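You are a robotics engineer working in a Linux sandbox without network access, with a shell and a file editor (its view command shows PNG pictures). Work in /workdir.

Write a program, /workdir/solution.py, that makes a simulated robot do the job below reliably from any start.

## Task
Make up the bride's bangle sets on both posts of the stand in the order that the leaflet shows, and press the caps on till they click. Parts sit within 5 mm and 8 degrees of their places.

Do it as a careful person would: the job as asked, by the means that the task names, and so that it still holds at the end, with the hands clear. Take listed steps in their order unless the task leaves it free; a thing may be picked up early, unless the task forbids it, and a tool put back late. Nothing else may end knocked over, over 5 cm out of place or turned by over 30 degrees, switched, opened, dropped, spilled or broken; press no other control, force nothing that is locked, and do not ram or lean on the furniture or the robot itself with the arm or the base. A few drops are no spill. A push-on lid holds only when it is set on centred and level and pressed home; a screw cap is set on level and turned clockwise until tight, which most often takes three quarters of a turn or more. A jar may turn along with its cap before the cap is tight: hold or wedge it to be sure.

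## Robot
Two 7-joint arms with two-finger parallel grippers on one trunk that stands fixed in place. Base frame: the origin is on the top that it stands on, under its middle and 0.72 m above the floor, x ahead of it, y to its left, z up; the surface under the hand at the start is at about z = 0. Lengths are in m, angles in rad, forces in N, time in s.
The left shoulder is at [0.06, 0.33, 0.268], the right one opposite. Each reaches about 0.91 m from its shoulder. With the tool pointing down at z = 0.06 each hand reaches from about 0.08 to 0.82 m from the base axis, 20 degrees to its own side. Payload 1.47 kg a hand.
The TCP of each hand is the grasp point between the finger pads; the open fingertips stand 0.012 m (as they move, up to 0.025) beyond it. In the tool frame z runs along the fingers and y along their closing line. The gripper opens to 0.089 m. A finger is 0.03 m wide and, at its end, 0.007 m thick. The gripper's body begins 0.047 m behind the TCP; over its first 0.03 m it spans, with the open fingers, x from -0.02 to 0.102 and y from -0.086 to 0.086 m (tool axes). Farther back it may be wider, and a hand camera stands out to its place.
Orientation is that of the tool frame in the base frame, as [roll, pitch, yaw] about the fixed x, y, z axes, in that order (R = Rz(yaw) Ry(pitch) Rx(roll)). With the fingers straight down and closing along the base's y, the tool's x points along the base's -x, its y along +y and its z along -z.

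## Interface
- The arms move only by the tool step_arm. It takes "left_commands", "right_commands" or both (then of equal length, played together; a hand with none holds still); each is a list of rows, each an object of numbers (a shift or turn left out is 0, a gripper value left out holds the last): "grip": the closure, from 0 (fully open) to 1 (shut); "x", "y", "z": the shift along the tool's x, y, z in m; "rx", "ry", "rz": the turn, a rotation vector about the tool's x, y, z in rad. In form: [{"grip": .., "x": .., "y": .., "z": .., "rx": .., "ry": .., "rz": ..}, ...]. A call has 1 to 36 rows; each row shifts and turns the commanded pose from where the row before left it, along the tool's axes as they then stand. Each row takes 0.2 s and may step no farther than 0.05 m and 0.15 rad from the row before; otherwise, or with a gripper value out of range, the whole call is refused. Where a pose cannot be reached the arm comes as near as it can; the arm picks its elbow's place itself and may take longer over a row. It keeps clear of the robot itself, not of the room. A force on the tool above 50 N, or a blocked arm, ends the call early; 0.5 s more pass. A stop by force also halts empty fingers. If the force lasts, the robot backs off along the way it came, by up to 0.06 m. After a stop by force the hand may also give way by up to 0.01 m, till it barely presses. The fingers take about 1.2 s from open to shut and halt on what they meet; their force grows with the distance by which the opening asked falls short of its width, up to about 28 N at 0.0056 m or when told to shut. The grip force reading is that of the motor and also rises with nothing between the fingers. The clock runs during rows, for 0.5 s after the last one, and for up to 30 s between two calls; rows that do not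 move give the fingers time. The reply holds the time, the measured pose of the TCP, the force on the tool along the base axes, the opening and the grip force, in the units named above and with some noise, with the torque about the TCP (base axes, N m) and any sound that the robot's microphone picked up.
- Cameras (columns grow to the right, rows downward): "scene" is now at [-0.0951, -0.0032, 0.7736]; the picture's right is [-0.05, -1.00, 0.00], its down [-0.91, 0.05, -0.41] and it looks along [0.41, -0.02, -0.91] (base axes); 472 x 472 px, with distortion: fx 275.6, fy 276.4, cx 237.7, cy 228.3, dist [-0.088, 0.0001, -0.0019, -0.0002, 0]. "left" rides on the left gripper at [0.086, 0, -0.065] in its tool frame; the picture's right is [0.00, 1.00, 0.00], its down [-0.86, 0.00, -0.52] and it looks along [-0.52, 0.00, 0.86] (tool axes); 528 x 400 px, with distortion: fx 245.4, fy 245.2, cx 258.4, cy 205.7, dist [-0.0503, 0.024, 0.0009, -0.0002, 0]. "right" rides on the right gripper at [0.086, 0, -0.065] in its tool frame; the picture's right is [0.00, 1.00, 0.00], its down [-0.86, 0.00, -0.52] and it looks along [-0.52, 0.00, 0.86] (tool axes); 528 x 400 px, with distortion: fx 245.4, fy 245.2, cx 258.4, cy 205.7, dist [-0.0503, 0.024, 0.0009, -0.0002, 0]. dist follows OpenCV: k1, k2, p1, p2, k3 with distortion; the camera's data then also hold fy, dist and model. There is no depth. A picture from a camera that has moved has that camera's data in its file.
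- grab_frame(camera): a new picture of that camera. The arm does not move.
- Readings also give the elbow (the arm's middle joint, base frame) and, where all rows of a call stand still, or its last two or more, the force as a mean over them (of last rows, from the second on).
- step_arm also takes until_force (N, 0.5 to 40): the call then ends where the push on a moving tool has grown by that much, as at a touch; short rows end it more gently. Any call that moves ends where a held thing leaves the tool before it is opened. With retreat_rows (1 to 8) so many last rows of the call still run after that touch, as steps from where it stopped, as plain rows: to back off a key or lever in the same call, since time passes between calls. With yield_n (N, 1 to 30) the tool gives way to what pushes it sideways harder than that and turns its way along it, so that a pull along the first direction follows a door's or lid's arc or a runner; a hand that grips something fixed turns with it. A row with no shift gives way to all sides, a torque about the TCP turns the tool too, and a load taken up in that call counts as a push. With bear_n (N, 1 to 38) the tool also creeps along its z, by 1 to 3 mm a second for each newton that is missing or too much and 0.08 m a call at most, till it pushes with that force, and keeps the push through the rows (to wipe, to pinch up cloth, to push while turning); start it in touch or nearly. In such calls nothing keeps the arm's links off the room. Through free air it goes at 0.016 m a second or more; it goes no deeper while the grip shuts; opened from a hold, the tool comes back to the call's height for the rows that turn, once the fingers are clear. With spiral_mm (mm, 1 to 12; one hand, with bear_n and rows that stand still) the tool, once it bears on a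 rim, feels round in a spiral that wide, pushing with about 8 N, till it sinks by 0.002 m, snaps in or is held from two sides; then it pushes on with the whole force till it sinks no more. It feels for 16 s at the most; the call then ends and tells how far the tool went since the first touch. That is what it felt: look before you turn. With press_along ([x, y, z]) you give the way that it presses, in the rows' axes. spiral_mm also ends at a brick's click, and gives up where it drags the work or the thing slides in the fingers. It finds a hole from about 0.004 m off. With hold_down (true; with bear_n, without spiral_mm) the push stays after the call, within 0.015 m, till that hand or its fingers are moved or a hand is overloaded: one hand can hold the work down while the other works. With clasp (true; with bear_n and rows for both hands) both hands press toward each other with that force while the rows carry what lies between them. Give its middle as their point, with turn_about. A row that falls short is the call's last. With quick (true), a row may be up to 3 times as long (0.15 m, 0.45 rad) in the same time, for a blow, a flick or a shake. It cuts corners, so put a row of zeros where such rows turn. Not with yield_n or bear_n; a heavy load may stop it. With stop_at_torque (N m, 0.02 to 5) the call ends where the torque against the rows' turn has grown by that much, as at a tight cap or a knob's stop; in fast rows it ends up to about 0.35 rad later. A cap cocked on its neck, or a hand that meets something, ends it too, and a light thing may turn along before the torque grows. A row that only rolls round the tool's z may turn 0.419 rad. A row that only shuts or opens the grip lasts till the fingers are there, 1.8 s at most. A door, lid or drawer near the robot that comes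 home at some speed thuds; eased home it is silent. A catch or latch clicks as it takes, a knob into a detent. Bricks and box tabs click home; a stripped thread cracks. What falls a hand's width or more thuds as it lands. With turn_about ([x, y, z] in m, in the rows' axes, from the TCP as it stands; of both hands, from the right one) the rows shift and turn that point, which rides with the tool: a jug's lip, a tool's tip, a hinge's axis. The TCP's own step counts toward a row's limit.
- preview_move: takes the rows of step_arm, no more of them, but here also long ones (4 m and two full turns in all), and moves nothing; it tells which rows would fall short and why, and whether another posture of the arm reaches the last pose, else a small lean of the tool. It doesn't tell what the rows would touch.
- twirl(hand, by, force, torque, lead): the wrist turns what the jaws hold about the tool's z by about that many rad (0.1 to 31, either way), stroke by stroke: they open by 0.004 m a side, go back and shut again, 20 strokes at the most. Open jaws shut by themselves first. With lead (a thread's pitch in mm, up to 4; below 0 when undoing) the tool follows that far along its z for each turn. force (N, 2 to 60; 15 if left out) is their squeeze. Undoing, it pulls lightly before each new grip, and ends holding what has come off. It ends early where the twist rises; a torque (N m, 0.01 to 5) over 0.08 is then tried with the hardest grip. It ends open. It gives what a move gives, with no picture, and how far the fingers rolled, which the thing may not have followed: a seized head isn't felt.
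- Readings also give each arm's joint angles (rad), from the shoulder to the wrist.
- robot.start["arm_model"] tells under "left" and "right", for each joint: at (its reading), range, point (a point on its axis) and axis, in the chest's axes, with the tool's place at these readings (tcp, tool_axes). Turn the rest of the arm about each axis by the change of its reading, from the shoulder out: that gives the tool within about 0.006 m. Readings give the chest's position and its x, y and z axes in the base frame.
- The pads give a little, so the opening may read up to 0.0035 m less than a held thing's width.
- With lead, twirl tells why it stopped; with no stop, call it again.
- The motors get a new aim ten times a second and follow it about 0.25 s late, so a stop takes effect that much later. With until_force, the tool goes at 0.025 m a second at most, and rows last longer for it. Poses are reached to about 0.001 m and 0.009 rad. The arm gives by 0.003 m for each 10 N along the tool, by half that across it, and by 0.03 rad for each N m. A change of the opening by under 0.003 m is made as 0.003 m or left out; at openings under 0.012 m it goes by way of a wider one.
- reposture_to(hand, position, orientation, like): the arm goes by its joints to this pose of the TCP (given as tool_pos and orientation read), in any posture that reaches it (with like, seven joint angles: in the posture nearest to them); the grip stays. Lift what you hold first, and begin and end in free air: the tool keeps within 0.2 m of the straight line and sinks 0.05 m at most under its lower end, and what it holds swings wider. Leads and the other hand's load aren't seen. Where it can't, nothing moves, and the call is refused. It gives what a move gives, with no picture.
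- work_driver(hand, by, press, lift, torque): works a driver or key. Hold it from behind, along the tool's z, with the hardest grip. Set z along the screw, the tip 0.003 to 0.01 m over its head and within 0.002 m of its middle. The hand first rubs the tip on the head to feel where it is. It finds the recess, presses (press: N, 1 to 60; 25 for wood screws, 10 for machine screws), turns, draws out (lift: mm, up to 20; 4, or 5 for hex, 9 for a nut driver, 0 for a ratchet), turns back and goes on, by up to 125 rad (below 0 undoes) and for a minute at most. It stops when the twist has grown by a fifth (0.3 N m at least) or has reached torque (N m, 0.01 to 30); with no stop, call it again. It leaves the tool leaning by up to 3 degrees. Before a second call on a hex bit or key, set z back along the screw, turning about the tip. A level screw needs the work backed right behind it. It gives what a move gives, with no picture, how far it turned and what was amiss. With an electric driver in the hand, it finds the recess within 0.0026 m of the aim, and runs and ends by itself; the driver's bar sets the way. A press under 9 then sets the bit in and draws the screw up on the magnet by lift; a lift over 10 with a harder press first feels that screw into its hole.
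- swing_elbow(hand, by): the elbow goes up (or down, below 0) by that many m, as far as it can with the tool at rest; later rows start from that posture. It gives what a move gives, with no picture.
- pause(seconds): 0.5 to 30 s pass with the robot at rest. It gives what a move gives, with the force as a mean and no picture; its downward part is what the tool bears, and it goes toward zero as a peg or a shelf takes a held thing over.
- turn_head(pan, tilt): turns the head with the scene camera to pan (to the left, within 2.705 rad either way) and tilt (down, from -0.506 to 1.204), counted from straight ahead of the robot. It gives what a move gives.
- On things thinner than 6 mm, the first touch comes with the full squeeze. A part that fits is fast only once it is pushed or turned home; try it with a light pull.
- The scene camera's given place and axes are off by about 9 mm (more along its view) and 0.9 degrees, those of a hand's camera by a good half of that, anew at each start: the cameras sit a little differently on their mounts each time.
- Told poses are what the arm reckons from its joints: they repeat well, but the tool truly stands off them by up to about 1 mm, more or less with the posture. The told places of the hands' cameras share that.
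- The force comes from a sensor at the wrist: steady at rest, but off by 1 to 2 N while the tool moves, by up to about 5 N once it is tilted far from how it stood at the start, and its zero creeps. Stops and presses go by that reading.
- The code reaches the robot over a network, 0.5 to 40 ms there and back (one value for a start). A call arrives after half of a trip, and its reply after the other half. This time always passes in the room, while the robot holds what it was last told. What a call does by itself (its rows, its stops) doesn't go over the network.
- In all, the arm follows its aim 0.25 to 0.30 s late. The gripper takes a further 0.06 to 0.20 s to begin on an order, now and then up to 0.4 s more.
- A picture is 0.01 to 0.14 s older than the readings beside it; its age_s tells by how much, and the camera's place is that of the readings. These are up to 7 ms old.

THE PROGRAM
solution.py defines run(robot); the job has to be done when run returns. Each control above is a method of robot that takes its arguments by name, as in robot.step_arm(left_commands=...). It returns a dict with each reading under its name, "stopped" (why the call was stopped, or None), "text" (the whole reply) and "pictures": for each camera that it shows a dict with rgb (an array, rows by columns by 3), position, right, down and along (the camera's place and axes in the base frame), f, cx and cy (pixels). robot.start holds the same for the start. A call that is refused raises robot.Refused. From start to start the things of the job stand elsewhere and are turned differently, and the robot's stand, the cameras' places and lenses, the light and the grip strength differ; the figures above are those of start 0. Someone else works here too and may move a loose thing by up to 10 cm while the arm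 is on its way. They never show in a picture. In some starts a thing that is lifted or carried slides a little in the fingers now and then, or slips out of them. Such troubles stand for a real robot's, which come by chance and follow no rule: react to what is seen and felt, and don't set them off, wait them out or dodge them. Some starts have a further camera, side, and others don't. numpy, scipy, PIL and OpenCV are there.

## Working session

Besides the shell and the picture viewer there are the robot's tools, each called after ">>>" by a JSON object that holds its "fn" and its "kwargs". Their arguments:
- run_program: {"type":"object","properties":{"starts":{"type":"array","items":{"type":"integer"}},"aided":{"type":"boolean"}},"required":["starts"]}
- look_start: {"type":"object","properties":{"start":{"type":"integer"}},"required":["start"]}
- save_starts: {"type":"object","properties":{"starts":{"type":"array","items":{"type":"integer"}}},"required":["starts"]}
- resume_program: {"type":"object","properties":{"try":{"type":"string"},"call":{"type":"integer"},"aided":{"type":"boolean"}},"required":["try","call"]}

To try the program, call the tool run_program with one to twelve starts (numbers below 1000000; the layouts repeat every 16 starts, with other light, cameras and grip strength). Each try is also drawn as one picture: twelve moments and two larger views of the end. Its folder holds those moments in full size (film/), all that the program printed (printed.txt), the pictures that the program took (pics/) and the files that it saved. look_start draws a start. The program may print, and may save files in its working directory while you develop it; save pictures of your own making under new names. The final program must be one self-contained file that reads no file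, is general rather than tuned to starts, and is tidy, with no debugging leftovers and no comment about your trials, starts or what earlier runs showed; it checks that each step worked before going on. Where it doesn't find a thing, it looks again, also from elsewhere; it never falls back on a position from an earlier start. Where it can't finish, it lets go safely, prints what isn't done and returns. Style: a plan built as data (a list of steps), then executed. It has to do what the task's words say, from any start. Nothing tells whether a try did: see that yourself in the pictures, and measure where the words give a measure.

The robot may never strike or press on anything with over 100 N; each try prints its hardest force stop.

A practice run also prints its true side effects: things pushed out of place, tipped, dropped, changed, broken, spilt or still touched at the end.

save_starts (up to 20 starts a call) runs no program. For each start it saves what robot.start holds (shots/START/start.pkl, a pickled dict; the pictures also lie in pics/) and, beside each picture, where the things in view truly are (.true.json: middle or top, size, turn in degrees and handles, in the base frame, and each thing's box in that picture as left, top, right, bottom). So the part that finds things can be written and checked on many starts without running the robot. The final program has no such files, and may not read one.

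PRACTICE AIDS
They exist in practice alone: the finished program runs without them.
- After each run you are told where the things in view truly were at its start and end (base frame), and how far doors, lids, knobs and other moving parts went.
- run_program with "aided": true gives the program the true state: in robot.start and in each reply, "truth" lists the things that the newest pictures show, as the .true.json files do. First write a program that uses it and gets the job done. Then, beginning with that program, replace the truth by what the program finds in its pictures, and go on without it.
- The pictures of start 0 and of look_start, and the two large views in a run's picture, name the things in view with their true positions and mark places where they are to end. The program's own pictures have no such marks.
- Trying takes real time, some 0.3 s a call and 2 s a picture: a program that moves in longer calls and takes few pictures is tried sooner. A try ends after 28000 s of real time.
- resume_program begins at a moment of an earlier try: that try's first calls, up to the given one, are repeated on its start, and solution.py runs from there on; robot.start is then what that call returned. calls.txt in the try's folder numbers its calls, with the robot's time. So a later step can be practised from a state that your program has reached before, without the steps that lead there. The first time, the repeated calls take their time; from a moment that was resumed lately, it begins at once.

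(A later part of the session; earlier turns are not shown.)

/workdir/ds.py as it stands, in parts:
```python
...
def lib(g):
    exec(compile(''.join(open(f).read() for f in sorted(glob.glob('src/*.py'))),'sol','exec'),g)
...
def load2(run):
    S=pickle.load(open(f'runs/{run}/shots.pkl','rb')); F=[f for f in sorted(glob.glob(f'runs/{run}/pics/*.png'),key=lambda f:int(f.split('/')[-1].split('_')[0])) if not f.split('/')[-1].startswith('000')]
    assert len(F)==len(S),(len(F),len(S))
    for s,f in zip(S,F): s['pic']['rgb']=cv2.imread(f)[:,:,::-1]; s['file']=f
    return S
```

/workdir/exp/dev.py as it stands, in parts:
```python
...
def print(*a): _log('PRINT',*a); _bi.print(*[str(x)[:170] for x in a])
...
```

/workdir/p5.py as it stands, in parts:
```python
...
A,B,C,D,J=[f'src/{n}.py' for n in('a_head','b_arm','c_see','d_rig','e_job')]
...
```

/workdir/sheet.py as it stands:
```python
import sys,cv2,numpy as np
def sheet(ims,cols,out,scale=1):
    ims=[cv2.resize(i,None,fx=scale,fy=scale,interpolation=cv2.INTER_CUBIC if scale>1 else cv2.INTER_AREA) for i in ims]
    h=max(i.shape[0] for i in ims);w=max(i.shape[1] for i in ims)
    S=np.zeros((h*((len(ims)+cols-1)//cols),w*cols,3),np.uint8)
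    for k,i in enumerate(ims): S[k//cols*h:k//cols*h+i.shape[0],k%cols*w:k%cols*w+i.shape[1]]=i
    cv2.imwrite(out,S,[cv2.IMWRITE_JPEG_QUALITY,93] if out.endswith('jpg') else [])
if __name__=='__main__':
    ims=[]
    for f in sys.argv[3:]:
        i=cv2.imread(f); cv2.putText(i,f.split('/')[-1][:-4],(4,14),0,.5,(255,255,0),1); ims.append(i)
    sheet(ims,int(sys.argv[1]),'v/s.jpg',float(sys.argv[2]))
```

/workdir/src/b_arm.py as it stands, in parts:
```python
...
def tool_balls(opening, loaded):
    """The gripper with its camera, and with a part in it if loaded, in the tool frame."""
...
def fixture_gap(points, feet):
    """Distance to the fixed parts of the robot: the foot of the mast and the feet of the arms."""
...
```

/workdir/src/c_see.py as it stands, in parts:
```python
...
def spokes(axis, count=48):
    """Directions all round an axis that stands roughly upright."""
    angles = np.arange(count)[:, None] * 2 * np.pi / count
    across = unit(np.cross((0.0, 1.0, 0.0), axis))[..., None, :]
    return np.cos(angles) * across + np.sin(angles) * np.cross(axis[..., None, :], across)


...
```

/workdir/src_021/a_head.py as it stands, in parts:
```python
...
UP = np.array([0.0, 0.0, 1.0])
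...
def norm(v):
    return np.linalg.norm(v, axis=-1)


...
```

View /workdir/v/s.jpg

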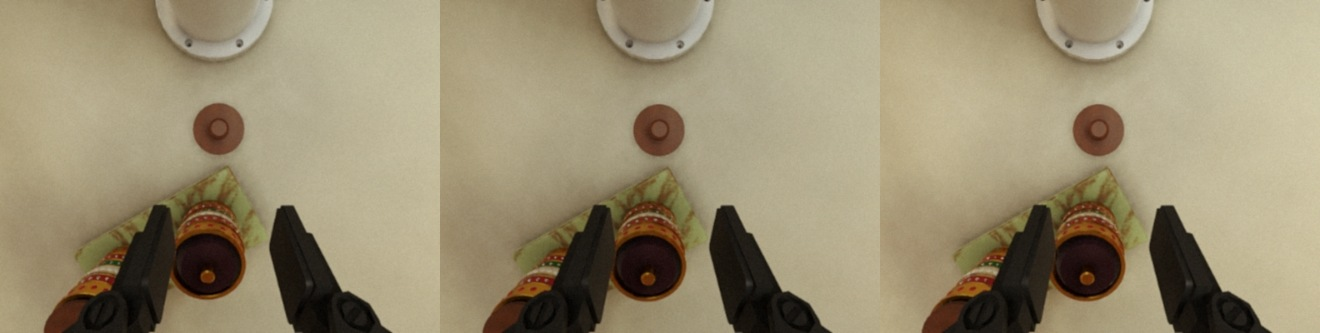

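```bash
cd /workdir && for r in 25017 40015; do grep -v -E "TEXT|fit_post" runs/033_start$r/log.txt | grep -B5 -A1 "missed" | cut -c1-120; grep "choose_grasp cap" runs/033_start$r/log.txt | head -3| cut -c1-120; done; cat > t39.py <<'E'
from ds import *
import re
lib(globals())
np.set_printoptions(precision=4)
S=load2('033_start25017')[-10:]
L=[l for l in open('runs/033_start25017/log.txt') if 'call step_arm stopped' in l][-10:]
for s,l in zip(S,L):
    p=np.array(eval(re.findall(r'array\((\[[^]]*\])\)',l)[-1])); R=Rotation.from_euler('xyz',s['state']['right_orientation']).as_matrix()
    rim=(np.array([.274,-.458,.1])+.031*spokes(UP,180)-p)@R; i=norm(rim[:,:2]).argmin(); B=tool_balls(.05,False)
    print(p,rim[i],'radial %.4f'%norm(rim[i,:2]),'model gap %.4f'%(norm(rim[:,None]-B[:,:3])-B[:,3]).min(), 'foot %.3f'%(fixture_gap(p+B[:,:3]@R.T,[np.array([.06,-.33,0])])-B[:,3]).min())
E
python3 t39.py
```

```text
 345.1  409 choose_grasp cap [ 0.1563 -0.4572  0.    ] 0 ('right', 0.0, 0.2, 2.2)
 350.7  413 HOP right 3 34 [ 0.04 -1.09 -0.7   2.79 -0.56  1.56 -2.82]
 351.4  415 look 50 right ['look_again', 'look_for_parts']
 351.4  415 look_for_parts {'cap': 2} 0
 354.9  418 move right off [-0.1 -1.2 -0.2] F [ 0.1 -0.1  0.1]
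 359.5  421 PRINT press a cap onto the right post: the fingers missed the cap part
 359.5  422 choose_grasp cap [ 0.3407 -0.7728  0.    ] 0 ('right', 0.0, 0.0, 0.2)
 345.1  409 choose_grasp cap [ 0.1563 -0.4572  0.    ] 0 ('right', 0.0, 0.2, 2.2)
 359.5  422 choose_grasp cap [ 0.3407 -0.7728  0.    ] 0 ('right', 0.0, 0.0, 0.2)
 402.1  513 choose_grasp cap [ 0.1849 -0.3944  0.    ] 1 ('right', 0.0, 0.4, 3.8)
 365.2  426 choose_grasp cap [ 0.101  -0.6131  0.    ] 0 ('right', 0.0, 0.0, 0.1)
 368.7  429 HOP right 4 34 [-1.27 -0.61 -0.16  2.72 -0.1   1.02  0.23]
 369.4  431 look 52 right ['look_again', 'look_for_parts']
 369.4  431 look_for_parts {'cap': 2} 0
 373.2  434 move right off [-0.1  0.3 -0.4] F [ 0.1 -0.4  0.4]
 378.1  438 PRINT press a cap onto the right post: the fingers missed the cap part
 378.1  438 choose_grasp cap [ 0.0682 -0.2142  0.    ] 0 ('right', 0.0, -0.4, 1.4)
 365.2  426 choose_grasp cap [ 0.101  -0.6131  0.    ] 0 ('right', 0.0, 0.0, 0.1)
 378.1  438 choose_grasp cap [ 0.0682 -0.2142  0.    ] 0 ('right', 0.0, -0.4, 1.4)
 433.6  540 choose_grasp cap [ 0.1374 -0.5373  0.    ] 1 ('right', 0.0, 0.0, 2.3)
[ 0.196  -0.4021  0.0488] [-0.0399 -0.0051 -0.0723] radial 0.0402 model gap 0.0150 foot 0.030
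[ 0.1965 -0.4024  0.0488] [-0.0392 -0.0051 -0.0722] radial 0.0395 model gap 0.0143 foot 0.031
[ 0.1961 -0.4023  0.0487] [-0.0394 -0.0052 -0.0725] radial 0.0398 model gap 0.0145 foot 0.031
[ 0.1943 -0.4049  0.0489] [-0.0389  0.0105 -0.0721] radial 0.0403 model gap 0.0130 foot 0.033
[ 0.1969 -0.3985  0.0458] [-0.0369 -0.0215 -0.0747] radial 0.0427 model gap 0.0074 foot 0.031
[ 0.1965 -0.4016  0.0489] [-0.0394 -0.006  -0.0723] radial 0.0399 model gap 0.0146 foot 0.031
[ 0.1966 -0.3976  0.0448] [-0.0377 -0.0214 -0.076 ] radial 0.0434 model gap 0.0074 foot 0.030
[ 0.1961 -0.4018  0.0486] [-0.0395 -0.0057 -0.0727] radial 0.0399 model gap 0.0146 foot 0.030
[ 0.1946 -0.4055  0.0487] [-0.0384  0.0102 -0.0721] radial 0.0397 model gap 0.0122 foot 0.034
[ 0.1934 -0.4048  0.0483] [-0.0395  0.0106 -0.073 ] radial 0.0409 model gap 0.0129 foot 0.032
```

```bash
cd /workdir && ls && cat mk.sh && cat src/a_head.py src/b_arm.py
```

```text
col.pkl
col.py
col2.py
det.pkl
dev.npy
ds.py
ed.py
ends.py
exp
held.py
lay.py
mk.sh
mont.py
mounts.pkl
p1.py
p2.py
p3.py
p4.py
p5.py
p6.py
pics
plan_test.py
runs
sheet.py
shots
solution.py
src
src_014b
src_021
stack.pkl
start0
stats.py
t1.py
t10.py
t11.py
t12.py
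t2.py
t20.py
t21.py
t22.py
t23.py
t24.py
t25.py
t26.py
t27.py
t28.py
t29.py
t3.py
t30.py
t31.py
t32.py
t33.py
t34.py
t35.py
t36.py
t37.py
t38.py
t39.py
t4.py
t5.py
t6.py
t7.py
t8.py
t9.py
u1.py
u10.py
u11.py
u12.py
u2.py
u3.py
u4.py
u5.py
u6.py
u7.py
u8.py
u9.py
v
#!/bin/sh
if [ "$1" = final ]; then cat src/*.py > solution.py; else cat src/*.py exp/dev.py $1 > solution.py; fi
python3 -c "import solution" && wc -l solution.py
"""Make up the bridal bangle sets on both posts of the stand and press the caps on.

The plan is a list of steps, each of which is carried out and checked: the hand cameras find the stand,
read the order of the bangles off the leaflet and find the loose parts; then the parts go on one by one.
Lengths are in metres, angles in radians and forces in newtons, in the robot's base frame.
"""
from collections import Counter
from contextlib import suppress
from dataclasses import dataclass, field
from itertools import product
from typing import Callable

import cv2
import numpy as np
from scipy import ndimage
from scipy.optimize import least_squares
from scipy.sparse.csgraph import dijkstra
from scipy.spatial.transform import Rotation

HANDS = ("left", "right")
UP = np.array([0.0, 0.0, 1.0])

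# The kit.
LAYERS = 6
HEIGHT = {"gold": 0.016, "red": 0.012, "green": 0.012, "pearl": 0.012, "cap": 0.026}
BANGLE_OUTER, BANGLE_RIM, BANGLE_INNER = 0.031, 0.0303, 0.0272
CAP_RADIUS, CAP_RIM, KNOB_RADIUS, KNOB_CROWN = 0.030, 0.004, 0.0112, 0.008
PLATE_HALF, PLATE_TOP = (0.05, 0.11), 0.020
POST_SPACING, POST_RADIUS, POST_SHOULDER, CROWN_RADIUS, POST_TOP = 0.116, 0.026, 0.097, 0.0215, 0.103
PIN_RADIUS, PIN_TOP = 0.0051, 0.114
LEAFLET_WIDTH, LEAFLET_HEIGHT, LEAFLET_LEAN = 0.425, 0.265, 0.52


class Trouble(Exception):
    """A move or a check did not come out as it should."""


# ---------------------------------------------------------------- geometry

def norm(v):
    return np.linalg.norm(v, axis=-1)


def unit(v):
    return v / norm(v)[..., None]


def wrap(angle):
    return (angle + np.pi) % (2 * np.pi) - np.pi


def at_height(point, z):
    return np.array([point[0], point[1], z])


def apply(R, v):
    return (R @ np.asarray(v)[..., None])[..., 0]


def rot(axis, angle):
    """Rotation matrices about a base axis (0, 1 or 2), one for each angle."""
    angle = np.asarray(angle, float)
    i, j = (axis + 1) % 3, (axis + 2) % 3
    R = np.zeros(angle.shape + (3, 3))
    R[..., axis, axis] = 1
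    R[..., i, i] = R[..., j, j] = np.cos(angle)
    R[..., j, i] = np.sin(angle)
    R[..., i, j] = -R[..., j, i]
    return R


def spin(rotvec):
    return Rotation.from_rotvec(rotvec).as_matrix()


def tool_down(yaw, lean=0.0):
    """Fingers down with the camera towards the heading yaw, leaning about the closing line."""
    return rot(2, yaw) @ np.diag([1.0, -1.0, -1.0]) @ rot(1, lean)


def box_gap(points, centre, half, yaw=0.0):
    d = np.abs((points - centre) @ rot(2, yaw)) - half
    return norm(np.maximum(d, 0)) + np.minimum(d.max(-1), 0)


def column_gap(points, centre, radius, top):
    side, above = norm(points[..., :2] - centre[:2]) - radius, points[..., 2] - top
    return np.hypot(np.maximum(side, 0), np.maximum(above, 0)) + np.minimum(np.maximum(side, above), 0)


def balls_gap(centres_a, radii_a, centres_b, radii_b):
    """The least gap between two sets of balls, for a batch of such sets."""
    square = ((centres_a ** 2).sum(-1)[..., :, None] + (centres_b ** 2).sum(-1)[..., None, :]
              - 2 * centres_a @ np.swapaxes(centres_b, -1, -2))
    return (np.sqrt(np.maximum(square, 0)) - radii_a[:, None] - radii_b).min((-1, -2))


def ball_chain(*corners):
    """Balls (x, y, z, radius) strung closely along a line through the given ones."""
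    balls = [np.array(corners[0], float)]
    for a, b in zip(np.array(corners), np.array(corners[1:])):
        count = int(np.ceil(norm(b[:3] - a[:3]) / min(a[3], b[3])))
        balls.extend(np.linspace(a, b, count + 1)[1:])
    return np.array(balls)


# ---------------------------------------------------------------- the robot's shape and reach

JOINT_AXES = (2, 1, 2, 1, 2, 1, 2)
# Links 1 to 6 of the right arm as balls, each in its joint's frame; the left arm is their mirror image.
LINK_BALLS = (
    ball_chain((0, 0, -.09, .048), (0, -.012, 0, .05), (0, .07, 0, .05)),
    ball_chain((0, .085, 0, .042), (0, .08, .115, .044), (0, 0, .11, .046), (0, 0, .19, .045)),
    ball_chain((0, .01, .21, .043), (.0525, .025, .293, .045), (.0525, -.03, .293, .045)),
    ball_chain((0, -.07, 0, .043), (-.0775, -.07, .1, .043), (-.0775, 0, .1, .045), (-.0775, 0, .18, .042)),
    ball_chain((0, 0, -.13, .04), (0, -.048, -.06, .036), (0, -.05, 0, .04)),
    ball_chain((0, .005, 0, .043), (-.076, 0, 0, .043), (-.076, 0, .08, .041)),
)
MAST_BALLS = np.vstack([ball_chain((0, 0, .12, .027), (-.148, 0, .66, .027), (-.148, 0, .74, .03)),
                        [(-.125, 0, .8, .085)]])
CAMERA = np.array([0.086, 0, -0.065])      # in the tool frame
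SAFE_GAP, EASY_GAP = 0.004, 0.035
HIGHEST = 0.44                             # with the tool higher up, the robot may pick a posture of its own


def tip_reach(opening):
    """How far the fingertips stand beyond the TCP."""
    return np.interp(opening, (.022, .040, .062, .076, .089), (.0256, .0242, .0211, .0172, .0126))


def tool_balls(opening, loaded):
    """The gripper with its camera, and with a part in it if loaded, in the tool frame."""
    tip, y = tip_reach(opening), opening / 2
    half = [(x, y + .004, tip - back, .009) for x in (-.008, .008) for back in (.008, .024)]
    half += [(0, y + .01, tip - .045, .018), (0, .035 + .7 * y, -.06, .022),
             (0, .03, -.085, .028), (0, .018, -.12, .039)]
    if loaded:
        half += [(x, .014, .021, .019) for x in (-.014, .014)]
    middle = [(0, 0, -.08, .026), (.086, 0, -.068, .023), (.068, 0, -.095, .016), (.048, 0, -.12, .016)]
    return np.vstack([half, np.array(half) * (1, -1, 1, 1), middle])


class Arm:
    """Kinematics and shape of one arm. Postures come in batches, one row of joint angles each."""

    def __init__(self, start, hand):
        model = start["arm_model"][hand]
        points = np.vstack([model["point"], model["tcp"]])
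        self.low, self.high = np.array(model["range"]).T
        self.shoulder = points[0] + start["chest position"]
        self.sign, self.offsets, R = np.ones(7), np.zeros((7, 3)), np.eye(3)
        for i, axis in enumerate(JOINT_AXES):
            self.sign[i] = np.sign(R[:, axis] @ model["axis"][i])
            R = R @ rot(axis, self.sign[i] * model["at"][i])
            self.offsets[i] = R.T @ (points[i + 1] - points[i])
        self.offsets[2] += self.offsets[1]
        self.offsets[1] = 0
        self.flange = Rotation.from_matrix(R.T @ np.transpose(model["tool_axes"])).as_matrix()
        self.links = [balls * (1, self.sign[0], 1, 1) for balls in LINK_BALLS]

    def frames(self, Q):
        """(position, axes) of the seven joints and of the tool."""
        p, R, frames = np.tile(self.shoulder, (len(Q), 1)), np.eye(3), []
        for i, axis in enumerate(JOINT_AXES):
            R = R @ rot(axis, self.sign[i] * Q[:, i])
            frames.append((p, R))
            p = p + R @ self.offsets[i]
        return frames + [(p, R @ self.flange)]

    def tool(self, Q):
        return self.frames(Q)[-1]

    def slack(self, Q):
        """How far the joint nearest to its end is from it."""
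        return np.minimum(Q - self.low, self.high - Q).min(-1)

    def plain(self, Q):
        """Whether postures are within range, with the elbow bent and up and the wrist bent down."""
        return ((self.slack(Q) > 0.05) & (Q[:, 1] > -1.25) & (Q[:, 3] > 0.7) & (Q[:, 5] > 0.03)
                & (np.abs(Q[:, [1, 2, 4]]) < (1.5, 1.8, 2.2)).all(1))

    def postures(self, positions, axes, step=0.1):
        """Plain postures that reach the poses, and each one's pose index."""
        rolls = np.arange(self.low[6] + 0.25, self.high[6] - 0.25, step)
        index, q7 = np.repeat(np.arange(len(axes)), len(rolls)), np.tile(rolls, len(axes))
        R7 = axes[index] @ self.flange.T
        R6 = R7 @ rot(2, -q7)
        wrist = positions[index] - R7 @ self.offsets[6] - R6 @ self.offsets[5] - self.shoulder
        upper, fore = self.offsets[2:4]
        with np.errstate(invalid="ignore"):
            q4 = np.arccos((norm(wrist) ** 2 - upper @ upper - fore @ fore) / (2 * norm(upper) * norm(fore)))
            q4 += np.arctan2(upper[0], upper[2]) - np.arctan2(fore[0], fore[2])
            in_link4, in_link6 = rot(1, -q4) @ upper + fore, apply(R6.swapaxes(1, 2), wrist)
            spread = np.arccos(in_link4[:, 2] / np.hypot(in_link6[:, 0], in_link6[:, 2]))
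        found = []
        for bend in (1, -1):
            q6 = wrap(bend * spread - np.arctan2(in_link6[:, 0], in_link6[:, 2]))
            in_link5 = apply(rot(1, q6), in_link6)
            q5 = wrap(np.arctan2(in_link4[:, 1], in_link4[:, 0]) - np.arctan2(in_link5[:, 1], in_link5[:, 0]))
            R3 = R6 @ rot(1, -q6) @ rot(2, -q5) @ rot(1, -q4)
            for flip in (1, -1):
                q1 = np.arctan2(flip * R3[:, 1, 2], flip * R3[:, 0, 2])
                q2 = flip * np.arccos(np.clip(R3[:, 2, 2], -1, 1))
                q3 = np.arctan2(flip * R3[:, 2, 1], -flip * R3[:, 2, 0])
                found.append(np.stack([q1, q2, q3, q4, q5, q6, q7], 1) * self.sign)
        Q, index = np.vstack(found), np.tile(index, len(found))
        good = self.plain(Q)
        return Q[good], index[good]

    def follow(self, Q, shift):
        """Where the joints go when rows shift the tool a little: they move as little as they can."""
        start, axes = self.tool(Q)
        for _ in range(3):
            *joints, (p, R) = self.frames(Q)
            spins = np.stack([s * frame[1][:, :, a] for s, a, frame in zip(self.sign, JOINT_AXES, joints)], 1)
            levers = p[:, None] - np.stack([frame[0] for frame in joints], 1)
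            Jt = np.concatenate([np.cross(spins, levers), spins], 2)
            error = np.hstack([start + shift - p, np.cross(R, axes, axis=1).sum(2) / 2])
            Q = Q + (Jt @ np.linalg.solve(Jt.swapaxes(1, 2) @ Jt + 1e-5 * np.eye(6), error[..., None]))[..., 0]
        return Q

    def balls(self, Q, gripper):
        """Centres, radii and link numbers of the balls that cover the arm; the gripper is link 7."""
        frames = self.frames(Q)
        parts = self.links + [gripper]
        centres = [p[:, None] + balls[:, :3] @ R.swapaxes(1, 2)
                   for (p, R), balls in zip(frames[:6] + frames[7:], parts)]
        link = np.repeat(np.arange(1, 8), [len(balls) for balls in parts])
        return np.concatenate(centres, 1), np.vstack(parts)[:, 3], link


class Space:
    """What one arm has to keep clear of, and the search for postures and routes that do."""

    def __init__(self, arm, posture, feet, gripper, room_gap, other_arm, shunned):
        self.arm, self.posture, self.feet, self.gripper = arm, posture, feet, gripper
        self.room_gap, self.other_arm, self.shunned = room_gap, other_arm, shunned

    def gap(self, Q):
        """The least gap of each posture to the robot itself and to the room."""
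        if len(Q) > 500:
            return np.concatenate([self.gap(Q[i:i + 500]) for i in range(0, len(Q), 500)])
        centres, radii, link = self.arm.balls(Q, self.gripper)
        gaps = [balls_gap(centres[:, a], radii[a], centres[:, b], radii[b])
                for a, b in ((link >= 5, link <= 2), (link == 7, (link >= 3) & (link <= 5)))]
        gaps[1] = gaps[1] + 0.01
        outer, moving, bulky = link >= 4, link >= 2, radii > 0.02
        heights = centres[..., 2] - radii
        gaps.append(np.where(bulky | (heights < -0.001), heights, 1).min(1))    # the fingers may skim the bench
        gaps.append((fixture_gap(centres[:, outer], self.feet) - radii[outer]).min(1))
        gaps.append((self.room_gap(centres[:, moving]) - radii[moving]).min(1))
        gaps.append(balls_gap(centres, radii, MAST_BALLS[:, :3], MAST_BALLS[:, 3]))
        gaps.append(balls_gap(centres, radii, *self.other_arm) - 0.03)
        return np.min(gaps, 0)

    def strain(self, Q, gap):
        """How awkward the postures are; infinite where they are not safe."""
        slack = self.arm.slack(Q)
        cost = (5 * np.maximum(1 - gap / EASY_GAP, 0) ** 2 + 2 * np.maximum(1 - slack / 0.3, 0) ** 2
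                + 0.2 * Q[:, 2] ** 2 + 0.2 * Q[:, 4] ** 2 + 0.05 * Q[:, 6] ** 2 + np.maximum(Q[:, 1], 0) * Q[:, 2] ** 4
                + 3 * np.maximum(1.1 - Q[:, 3], 0) + 6 * np.maximum(-1 - Q[:, 1], 0))
        for posture in self.shunned:
            cost += 5 * (np.abs(Q - posture).max(1) < 0.3)
        return np.where((gap > SAFE_GAP) & self.arm.plain(Q), cost, np.inf)

    def approaches(self, positions, axes, extra_cost, ways_out=()):
        """Ways to reach one of the tool poses, best first, as (cost, pose index, postures).

        ways_out are the straight shifts that lead from each pose back to where its approach begins;
        the postures run from that beginning to the pose.
        """
        Q, index = self.arm.postures(positions, axes)
        if not len(Q):
            return []
        cost, track = self.strain(Q, self.gap(Q)), Q[:, None]
        order = np.lexsort((cost, index))
        rank = np.arange(len(Q)) - np.searchsorted(index[order], index[order])
        keep = order[(rank < 12) & np.isfinite(cost[order])]
        for shifts in ways_out:
            count = int(np.ceil(norm(shifts).max() / 0.03))
            for _ in range(count):
                if not len(keep):
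                    return []
                track, index, cost = track[keep], index[keep], cost[keep]
                Q = self.arm.follow(track[:, 0], shifts[index] / count)
                smooth = np.abs(Q - track[:, 0]).max(1) < 0.35
                track = np.concatenate([Q[:, None], track], 1)
                cost = np.maximum(cost, self.strain(Q, self.gap(Q)))
                keep = np.flatnonzero(smooth & np.isfinite(cost))
        cost = cost + extra_cost[index] + 0.1 * np.abs(track[:, 0] - self.posture).max(1)
        keep = keep[np.argsort(cost[keep])]
        firsts = np.sort(np.unique(index[keep], return_index=True)[1])
        return [(cost[k], index[k], track[k]) for k in keep[firsts]]

    def route(self, start, goal):
        """Postures to go through to the goal, with the tool kept high and pointing down; None if none."""
        ends = np.array([start, goal])
        end_gaps, (end_positions, end_axes) = self.gap(ends), self.arm.tool(ends)
        lowest = min(0.16, end_positions[:, 2].min() - 0.005)
        flattest = max(-0.9, end_axes[:, 2, 2].max() + 0.05)

        def free(a, b):
            Q = np.linspace(a, b, 3 + int(np.abs(b - a).max() / 0.05))
            p, R = self.arm.tool(Q)
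            from_ends = np.abs(Q[:, None] - ends).max(2)
            wanted = np.minimum((end_gaps - 0.003 + 0.01 * from_ends).min(1), 0.015)
            return (p[:, 2].min() > lowest and R[:, 2, 2].max() < flattest
                    and norm(p - np.linspace(p[0], p[-1], len(p))).max() < 0.14
                    and p[:, 2].min() > min(p[0, 2], p[-1, 2]) - 0.035 and (self.gap(Q) > wanted).all())

        if end_gaps[1] < 0:
            return None
        if free(start, goal):
            return [goal]
        nodes = np.vstack([ends, self.waypoints(ends)])
        apart = norm((nodes[:, None] - nodes) * (1, 1, 1, 1, 0.7, 0.7, 0.4))
        length = np.where(apart < 2.5, apart + 0.2 * apart ** 2 + 0.4, 0)
        checked = set()
        for _ in range(1000):
            before = dijkstra(length, indices=0, return_predecessors=True)[1]
            if before[1] < 0:
                break
            path = [1]
            while path[0]:
                path.insert(0, before[path[0]])
            for a, b in zip(path, path[1:]):
                if (a, b) not in checked and not free(nodes[a], nodes[b]):
                    length[a, b] = length[b, a] = 0
                checked.add((a, b))
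            if length[path[:-1], path[1:]].all():
                return list(nodes[path[1:]])
        return None

    def waypoints(self, ends):
        """Clear postures for a route to pass through: near its ends, between them and all around."""
        rng = np.random.default_rng(len(self.shunned))
        near = np.repeat(ends, 50, 0)
        shifts = rng.uniform((-.03, -.03, 0), (.03, .03, .05), (len(near), 3))
        for _ in range(4):
            near = self.arm.follow(near, shifts)
        between = np.linspace(*ends, 80) + rng.normal(0, 0.15, (80, 7))
        around = rng.uniform((-2.6, -1.1, -.3, 1.3, 0, 0, -2), (2.6, 0.5, .3, 2.8, 0, 0, 2), (400, 7))
        around[:, 5] = np.pi - around[:, 1] - around[:, 3]
        Q = np.vstack([near, between, around])
        gap, height = self.gap(Q), self.arm.tool(Q)[0][:, 2]
        return Q[(gap > 0.015) & (self.strain(Q, gap) < 5) & (height > 0.17) & (height < HIGHEST)]


def fixture_gap(points, feet):
    """Distance to the fixed parts of the robot: the foot of the mast and the feet of the arms."""
    gaps = [column_gap(points, np.zeros(3), 0.049, 0.06),
            box_gap(points, np.array([-0.012, 0, 0.095]), (0.082, 0.027, 0.027)),
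            box_gap(points, np.array([-0.04, -0.01, 0.07]), (0.075, 0.045, 0.03))]
    for foot in feet:
        gaps += [column_gap(points, foot, 0.048, 0.2), column_gap(points, foot, 0.065, 0.012),
                 box_gap(points, at_height(foot, 0.03) - (0.07, 0, 0), (0.035, 0.025, 0.03))]
    return np.min(gaps, 0)
```

```bash
cd /workdir && cat src/e_job.py | head -420
```

```text
# ---------------------------------------------------------------- looking for things

class Scout:
    """Takes the hand cameras to where they see the stand, the leaflet and the parts."""

    def __init__(self, rig):
        self.rig, self.bench = rig, rig.bench
        self.doubtful = []          # round spots that did not look like a part lying flat

    def views_around(self):
        """Pictures from where the arms stand: as they are, with the wrists rolled and with the head turned."""
        rig = self.rig
        for camera in HANDS + ("scene",):
            yield rig.look(camera)
        for hand in reversed(HANDS):
            for roll in np.linspace(-2.5, 2.5, 6):
                sweep = np.linspace(rig.joints(hand), np.append(rig.joints(hand)[:6], roll), 20)
                gaps = rig.space(hand).gap(sweep)
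                if gaps.min() > min(gaps[0] - 0.005, 0.01):
                    rig.reposture(hand, sweep[-1])
                    yield rig.look(hand)
        if "head pan, tilt" in rig.state:
            for pan in (-0.9, 0.0, 0.9):
                rig.call("turn_head", pan=pan, tilt=1.0)
                yield rig.look("scene")

    def find_stand(self):
        for view in self.views_around():
            fill, posts = spot_posts(view)
            if fill > 0.6:
                self.bench.posts, self.bench.middle = posts, posts.mean(0)
                try:
                    return self.look_down_on_stand(HANDS)
                except Trouble:
                    self.bench.middle = None
        raise Trouble("the stand is nowhere to be seen")

    def calibrate_cameras(self):
        """Circle the stand with each hand that reaches it, to learn how its camera sits."""
        rig, bench = self.rig, self.bench
        leans = np.array([0, -0.2, 0.2])
        for hand in sorted(set(HANDS) - set(rig.mounts), key=lambda h: norm(rig.pose(h)[0] - bench.middle)):
            away = bench.middle - rig.arms[hand].shoulder
            views = []
            for turn, z in ((0, 0.29), (-0.7, 0.18), (-2.1, 0.18), (0.7, 0.18), (2.1, 0.18)):
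                axes = tool_down(np.arctan2(away[1], away[0]) + turn, leans)
                way = rig.best_way([hand], np.tile(at_height(bench.posts.mean(0), z), (3, 1)), axes, 20 * abs(leans))
                if way:
                    rig.reach(hand, way[2])
                    views.append(rig.look(hand))
            if len(views) < 4:
                continue
            try:
                rig.mounts[hand], bench.posts = calibrate(views, bench.posts)
            except Trouble:
                self.look_down_on_stand([hand])
                raise
            if norm(bench.posts.mean(0) - bench.middle) < 0.04:
                bench.middle = bench.posts.mean(0)
        if not rig.mounts:
            raise Trouble("neither hand reaches the stand")

    def look_down_on_stand(self, hands):
        """Find both posts anew from high above where they were, with the hand turned every way if need be."""
        above = at_height(self.bench.posts.mean(0), 0.3)
        for headings in (HEADINGS[::2], *HEADINGS.reshape(4, -1)):
            way = self.rig.best_way(hands, np.tile(above, (len(headings), 1)), tool_down(headings))
            if way:
                self.rig.reach(way[0], way[2])
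                posts = fit_posts(self.rig.look(way[0]), self.bench.posts)
                if posts is not None:
                    self.bench.posts = posts
                    return
        raise Trouble("the posts are not where they were seen")

    def sight_post(self, hand, view, post):
        """Bring the stand's place up to date from a view of one post; returns whether that view showed it."""
        match, foot, _ = fit_post(view, self.bench.posts[post], 0.008)
        if match > GOOD_MATCH:
            self.bench.posts = self.bench.posts + foot - self.bench.posts[post]
            return True
        self.look_down_on_stand([hand])
        return False

    def look_from(self, hands, positions, axes, extra_cost=0.0):
        """A picture from the easiest of some tool poses."""
        way = self.rig.best_way(hands, positions, axes, extra_cost)
        if not way:
            raise Trouble("no hand reaches a place to look from")
        self.rig.reach(way[0], way[2])
        return self.rig.look(way[0])

    def look_at_stack(self, hand, post):
        """A picture of a post from the side and above."""
        headings, leans = grid(HEADINGS, (0, -0.2)).reshape(-1, 2).T
        axes = tool_down(headings, leans)
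        for _ in range(2):
            eyes = self.bench.posts[post] + 0.125 * rot(2, headings)[:, :, 0]
            positions = (eyes - axes @ CAMERA) * (1, 1, 0) + 0.165 * UP
            turn = 1 - axes[:, :, 0] @ self.rig.pose(hand)[1][:, 0]
            view = self.look_from([hand], positions, axes, 2 * turn)
            if self.sight_post(hand, view, post):
                return view
        raise Trouble("the post's top cannot be seen")

    def find_leaflet(self):
        """Look for the leaflet behind the stand, from several sides if need be."""
        bench = self.bench
        for side in (0, 0.3, -0.3):
            sides = side + np.array([0, -0.2, 0.2, -0.4, 0.4])
            axes = tool_down(np.pi + sides, -0.73)
            eyes = bench.middle + (0.29, 0, 0.33) - 0.31 * rot(2, sides)[:, :, 0]
            view = self.look_from(self.rig.mounts, eyes - axes @ CAMERA, axes, 3 * abs(sides - side))
            pose, match = fit_leaflet(view, bench.middle + (0.25, 0, 0), (0.09, 0.2, 0.27), CARD_AND_PLAN)
            if match > 0.5:
                bench.leaflet = pose
                return
        raise Trouble("the leaflet is nowhere to be seen")

    def read_leaflet(self):
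        """The order of the bangles, once two pictures from close by agree on it."""
        self.find_leaflet()
        leaflet, readings = self.bench.leaflet, []
        sides, leans = grid((0, -0.2, 0.2), (-0.5, -0.35, -0.65)).reshape(-1, 2).T
        axes = tool_down(np.pi + leaflet[2] + sides, leans)
        for distance, side in ((0.19, 0), (0.21, 0), (0.21, -0.2), (0.21, 0.2), (0.24, 0)):
            eyes = on_leaflet(leaflet, np.array([[0.58, 0.28]])) - distance * axes @ unit(np.array([-0.3, 0, 1]))
            awkward = 5 * abs(sides - side) + 3 * abs(leans + 0.5)
            view = self.look_from(self.rig.mounts, eyes - axes @ CAMERA, axes, awkward)
            pose, match = fit_leaflet(view, leaflet, (0, 0, 0), UPPER_PANELS)
            order = read_order(view, pose) if match > 0.25 else None
            if order and order in readings:
                return order
            readings.append(order)
        raise Trouble("the leaflet cannot be read")

    def look_for_parts(self, hand, aim=np.inf):
        """Take a picture from where the hand is, and note the parts in it; aim is what the fingers point at."""
        rig, bench = self.rig, self.bench
        view = rig.look(hand)
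        spots = round_spots(view, 0.0)
        spots = spots[(rig.in_sight(view, spots) | (norm(spots - aim) < 0.02))
                      & (spots[:, 1] < bench.middle[1] + bench.TO_THE_LEFT + 0.1)]
        seen = [identify(view, spot) for spot in spots]
        self.doubtful += [spot for spot, part in zip(spots, seen)
                          if not part and all(norm(spot - other) > 0.05 for other in self.doubtful)]
        bench.note([part for part in seen if part],
                   [part for part in bench.parts if rig.in_sight(view, part.foot[None], 0.008)[0]])
        return view

    def search(self, wanted):
        """Look over the bench, where most of it is unsearched first, till the wanted parts are all found."""
        rig, bench = self.rig, self.bench
        unsearched, eyes, axes = bench.cells(0.03), bench.cells(0.11) + 0.36 * UP, tool_down(HEADINGS[::3])
        untried = np.ones((len(eyes), len(axes)), bool) & (bench.gap(eyes) > 0.05)[:, None]
        gains = None
        while Counter(wanted) - Counter(part.kind for part in bench.parts):
            if gains is None:
                gains = np.array([(in_field(eye, axes, unsearched) & rig.unblocked(eye, unsearched, 0.012)).sum(1)
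                                  for eye in eyes])
            gains = gains * untried
            if gains.max() < 1:
                return False
            best = np.argsort(-gains, axis=None)[:min(16, np.count_nonzero(gains))]
            i, j = np.unravel_index(best, gains.shape)
            way = rig.best_way(rig.mounts, eyes[i] - axes[j] @ CAMERA, axes[j], -4 * gains[i, j] / gains.max())
            if way:
                hand, k, track = way
                untried[i[k], j[k]], gains = False, None
                rig.reach(hand, track)
                view = self.look_for_parts(hand)
                aslant = unit(view.eye - unsearched)[:, 2] < 0.97
                unsearched = unsearched[~(aslant & rig.in_sight(view, unsearched, 0.01))]
            else:
                untried[i, j] = False
        return True

    def find_stray(self, kind, place):
        """A part near a place that does not lie flat on the bench, by pictures from three sides; or None."""
        views, turns = [], np.linspace(-1.2, 1.2, 9)
        for side in (0.4, 2.5, 4.6):
            axes, eye = tool_down(side + turns), place + 0.1 * rot(2, side)[:, 0] + 0.3 * UP
            with suppress(Trouble):
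                views.append(self.look_from(self.rig.mounts, eye - axes @ CAMERA, axes, 2 * abs(turns)))
        return fit_stray(views, kind, place, self.bench.posts) if len(views) > 1 else None


def in_field(eye, axes, points):
    """For each tool orientation, which points a hand camera at the eye would show well, above the fingers."""
    x, y, z = np.moveaxis((points - eye) @ axes, -1, 0)
    return (x < -0.02 * z) & (x > -0.7 * z) & (np.abs(y) < 0.75 * z - 0.4 * x) & (np.hypot(x, y) > 0.26 * z)


# ---------------------------------------------------------------- handling the parts

HEADINGS = np.arange(24) * np.pi / 12
LEANS = (0.0, -0.2, 0.2, -0.4, 0.4, -0.55, 0.6, 0.8)
HOVER, CARRY_HEIGHT = 0.14, 0.14
DEEPEST = 0.05                      # a held bangle goes no lower on its post: the palm would meet the pin


@dataclass(frozen=True)
class Grip:
    width: float                    # of the part, where it is held
    aside: float                    # of the part's middle from the TCP, along the closing line
    tips: float                     # height of the fingertips above the part's foot
    wide: float                     # the openings to come with, to squeeze with and to let go with
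    tight: float
    loose: float

    def hold(self, lean):
        tips = np.array([0, self.aside, tip_reach(self.width)])
        return np.append(tips - (self.tips + 0.008 * abs(np.sin(lean))) * UP @ tool_down(0, lean), lean)


BY_KNOB = Grip(2 * KNOB_RADIUS, 0.0, 0.013, 0.050, 0.010, 0.045)
ACROSS = Grip(2 * BANGLE_OUTER, 0.0, 0.003, 0.078, 0.052, 0.074)
BY_WALL = [Grip(0.007, aside, 0.003, 0.028, 0.0, 0.028) for aside in (-0.027, 0.027)]     # out of a tight place


@dataclass
class Load:
    hand: str
    kind: str
    grip: Grip
    hold: np.ndarray


class Handler:
    """Picks the parts up and puts them on the posts, one at a time."""

    def __init__(self, scout):
        self.scout, self.rig, self.bench = scout, scout.rig, scout.bench
        self.load = None
        self.carrier = None         # the hand that took this step's part, till that is back on the bench
        self.rescues = 0
        self.rng = np.random.default_rng(0)

    def seat(self, kind, post):
        """How low a held part's foot goes on the post."""
        return POST_TOP if kind == "cap" else max(self.bench.stack_top(post), DEEPEST) + 0.001

    def ways_down(self, load, part):
        """Ways to a loose part, along the fingers; after a failure, others than the last."""
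        axes = part.tilt @ tool_down(HEADINGS, load.hold[3])
        space = self.rig.space(load.hand, load.grip.wide, False, alone=True, but_part=part)
        return space.approaches(part.foot - axes @ load.hold[:3], axes, part.failures * self.rng.random(len(axes)),
                                [-HOVER * axes[:, :, 2]])

    def ways_on(self, load, post):
        """Ways onto a post: from a place where the camera sees its top, across and then straight down."""
        axes, foot = tool_down(HEADINGS, load.hold[3]), at_height(self.bench.posts[post], self.seat(load.kind, post))
        positions = foot - axes @ load.hold[:3]
        lifts = np.tile((CARRY_HEIGHT - foot[2]) * UP, (len(axes), 1))
        eyes, sight_lines = positions + lifts + axes @ CAMERA, axes @ (-0.22, 0, 1)
        aims = eyes + sight_lines * (POST_TOP - eyes[:, 2:]) / sight_lines[:, 2:]
        space = self.rig.space(load.hand, load.grip.width, True, alone=True, but_post=post)
        return space.approaches(positions, axes, np.zeros(len(axes)), [lifts, (foot - aims) * (1, 1, 0)])

    def choose_grasp(self, part, post=None):
        """The best (load, way) to take a part, so that it can go onto the post if one is given; or None."""
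        grips = [BY_KNOB] if part.kind == "cap" else [ACROSS] + (BY_WALL if post is None else [])
        best_cost, best = np.inf, None
        for lean, hand, grip in product(LEANS, self.rig.mounts, grips):
            if best_cost < 8 * abs(lean) + 2.5:
                break
            load = Load(hand, part.kind, grip, grip.hold(lean))
            down = self.ways_down(load, part)
            onward = down if post is None or not down else self.ways_on(load, post)
            if onward:
                cost = down[0][0] + onward[0][0] + 8 * abs(lean) + part.failures * self.rng.random()
                if cost < best_cost:
                    best_cost, best = cost, (load, down[0])
        return best

    def bring(self, kind, post):
        """Put a part of this kind on the post: the one in the hand, if that will do."""
        if self.load and (self.load.kind != kind or self.load.grip in BY_WALL):
            self.set_down()
        if not self.load:
            self.carrier = None
            self.fetch(kind, post)
        self.put_on(post)

    def fetch(self, kind, post):
        """Pick up a part for a post. One that cannot go there as it lies is first moved to a better place."""
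        scout = self.scout
        if not (scout.search([kind]) or any(self.rescue(kind, spot, post) for spot in scout.doubtful[:-4:-1])):
            raise Trouble(f"no {kind} part is to be seen")
        for _ in range(2):
            parts = sorted((part for part in self.bench.parts if part.kind == kind),
                           key=lambda part: 0.2 * part.failures + norm(part.foot - self.bench.posts[post]))
            for part in parts:
                grasp = self.choose_grasp(part, post)
                if grasp:
                    return self.pick(part, *grasp)
            if not any(self.relocate(part, post) for part in parts):
                break
        raise Trouble(f"no {kind} part is within reach")

    def rescue(self, kind, place, post):
        """Lay out a part that rests on something near a place; returns whether there was one."""
        stray = self.scout.find_stray(kind, place)
        if stray:
            stray.failures = self.rescues
            self.rescues += 1
            if not self.relocate(stray, post):
                raise Trouble(f"the {kind} part has come to rest out of reach")
        return stray is not None

    def relocate(self, part, post):
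        """Move a part to a place from where it can go onto the post; returns whether it was within reach."""
        grasp = self.choose_grasp(part)
        if grasp:
            self.pick(part, *grasp)
            self.set_down(post)
        return grasp is not None

    def look_again(self, part, load):
        """Make sure, from right above it, that a part on the bench is what and where it was thought to be."""
        planned = part.foot
        self.scout.look_for_parts(load.hand, planned)
        if part.foot is planned and part in self.bench.parts:
            self.bench.parts.remove(part)
        if part not in self.bench.parts or part.kind != load.kind or norm(part.foot - planned) > 0.008:
            raise Trouble(f"the {load.kind} part is not where it was seen")

    def pick(self, part, load, way):
        rig, hand, on_bench = self.rig, load.hand, part in self.bench.parts
        axes = part.tilt @ tool_down(HEADINGS[way[1]], load.hold[3])
        part.failures += 1
        rig.grip(hand, load.grip.wide)
        rig.reach(hand, way[2])
        if on_bench:
            self.look_again(part, load)
        position = part.foot - axes @ load.hold[:3]
        try:
            rig.move_freely(hand, position - 0.03 * axes[:, 2], axes)
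            rig.move(hand, position, axes, step=0.005, rest=1, until_force=4)
            if norm(rig.pose(hand)[0] - position) > 0.003:
                raise Trouble("the fingers met something on their way down")
            rig.grip(hand, load.grip.tight)
            self.bench.parts = [other for other in self.bench.parts if other is not part]
            if not self.holds(load):
                rig.grip(hand, load.grip.loose)
                raise Trouble(f"the fingers missed the {load.kind} part")
            reached, axes_reached = rig.pose(hand)
            load.hold[[0, 2]] = (part.foot - reached) @ axes_reached[:, [0, 2]]
            self.take(load)
            if not on_bench:
                rig.rise(hand, reached[2] + 0.025)
        finally:
            rig.move_freely(hand, position - HOVER * axes[:, 2], axes)

    def take(self, load):
        self.load, self.carrier = load, load.hand
        self.rig.loaded[load.hand], self.rig.clicked = True, False

    def let_go(self):
        load, self.load = self.load, None
        self.rig.loaded[load.hand] = False
        self.rig.grip(load.hand, load.grip.loose)

    def holds(self, load):
        return abs(self.rig.opening(load.hand) + 0.001 - load.grip.width) <= 0.004

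    def check_grip(self):
        load = self.load
        if not self.holds(load):
            self.let_go()
            raise Trouble(f"the {load.kind} part has left the fingers")

    def set_down(self, post=None):
        """Lay the held part on a free place; if a post is given, on one from where it can go onto that."""
        rig, bench, load = self.rig, self.bench, self.load
        places = bench.cells(0.06)
        places = places[(bench.gap(places) > 0.07) & (fixture_gap(places, rig.feet) > 0.1)]
        for place in sorted(places, key=lambda place: norm(place - bench.posts.mean(0)))[:25]:
            part = Part(Counter({load.kind: 100}), place)
            ways = self.ways_down(load, part)
            if ways and (post is None or self.choose_grasp(part, post)):
                break
        else:
            raise Trouble(f"no free place for the {load.kind} part")
        axes = tool_down(HEADINGS[ways[0][1]], load.hold[3])
        position = place - axes @ load.hold[:3]
        rig.reach(load.hand, ways[0][2])
        try:
            rig.move_freely(load.hand, position - 0.03 * axes[:, 2], axes)
            rig.move(load.hand, position, axes, step=0.004, until_force=4)
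            self.check_grip()
            self.let_go()
            bench.parts.append(part)
            self.carrier = None
        finally:
            rig.move_freely(load.hand, position - HOVER * axes[:, 2], axes)

    def line_up(self, post):
        """Bring the held part level and centred over the post, by a picture that shows both."""
        rig, load = self.rig, self.load
        for _ in range(3):
            self.check_grip()
            ways = self.ways_on(load, post)
            if not ways:
                break
            rig.reach(load.hand, ways[0][2])
            self.check_grip()
            view, before = rig.look(load.hand), load.hold
            hold, match = fit_held(view, load.kind, rig.pose(load.hand), before)
            if match < 0.42:
                break
            load.hold = hold
            seen = load.kind if load.kind == "cap" else bangle_colour(view, *self.held_pose(), view.white())
            if seen != load.kind:
                load.kind = seen
                break
            if self.scout.sight_post(load.hand, view, post) and abs(hold[3] - before[3]) < 0.1:
                axes = tool_down(HEADINGS[ways[0][1]], hold[3])
                for z in (CARRY_HEIGHT - 0.005, PIN_TOP + 0.006):
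                    rig.move_freely(load.hand, at_height(self.bench.posts[post], z) - axes @ hold[:3], axes, rest=1)
```

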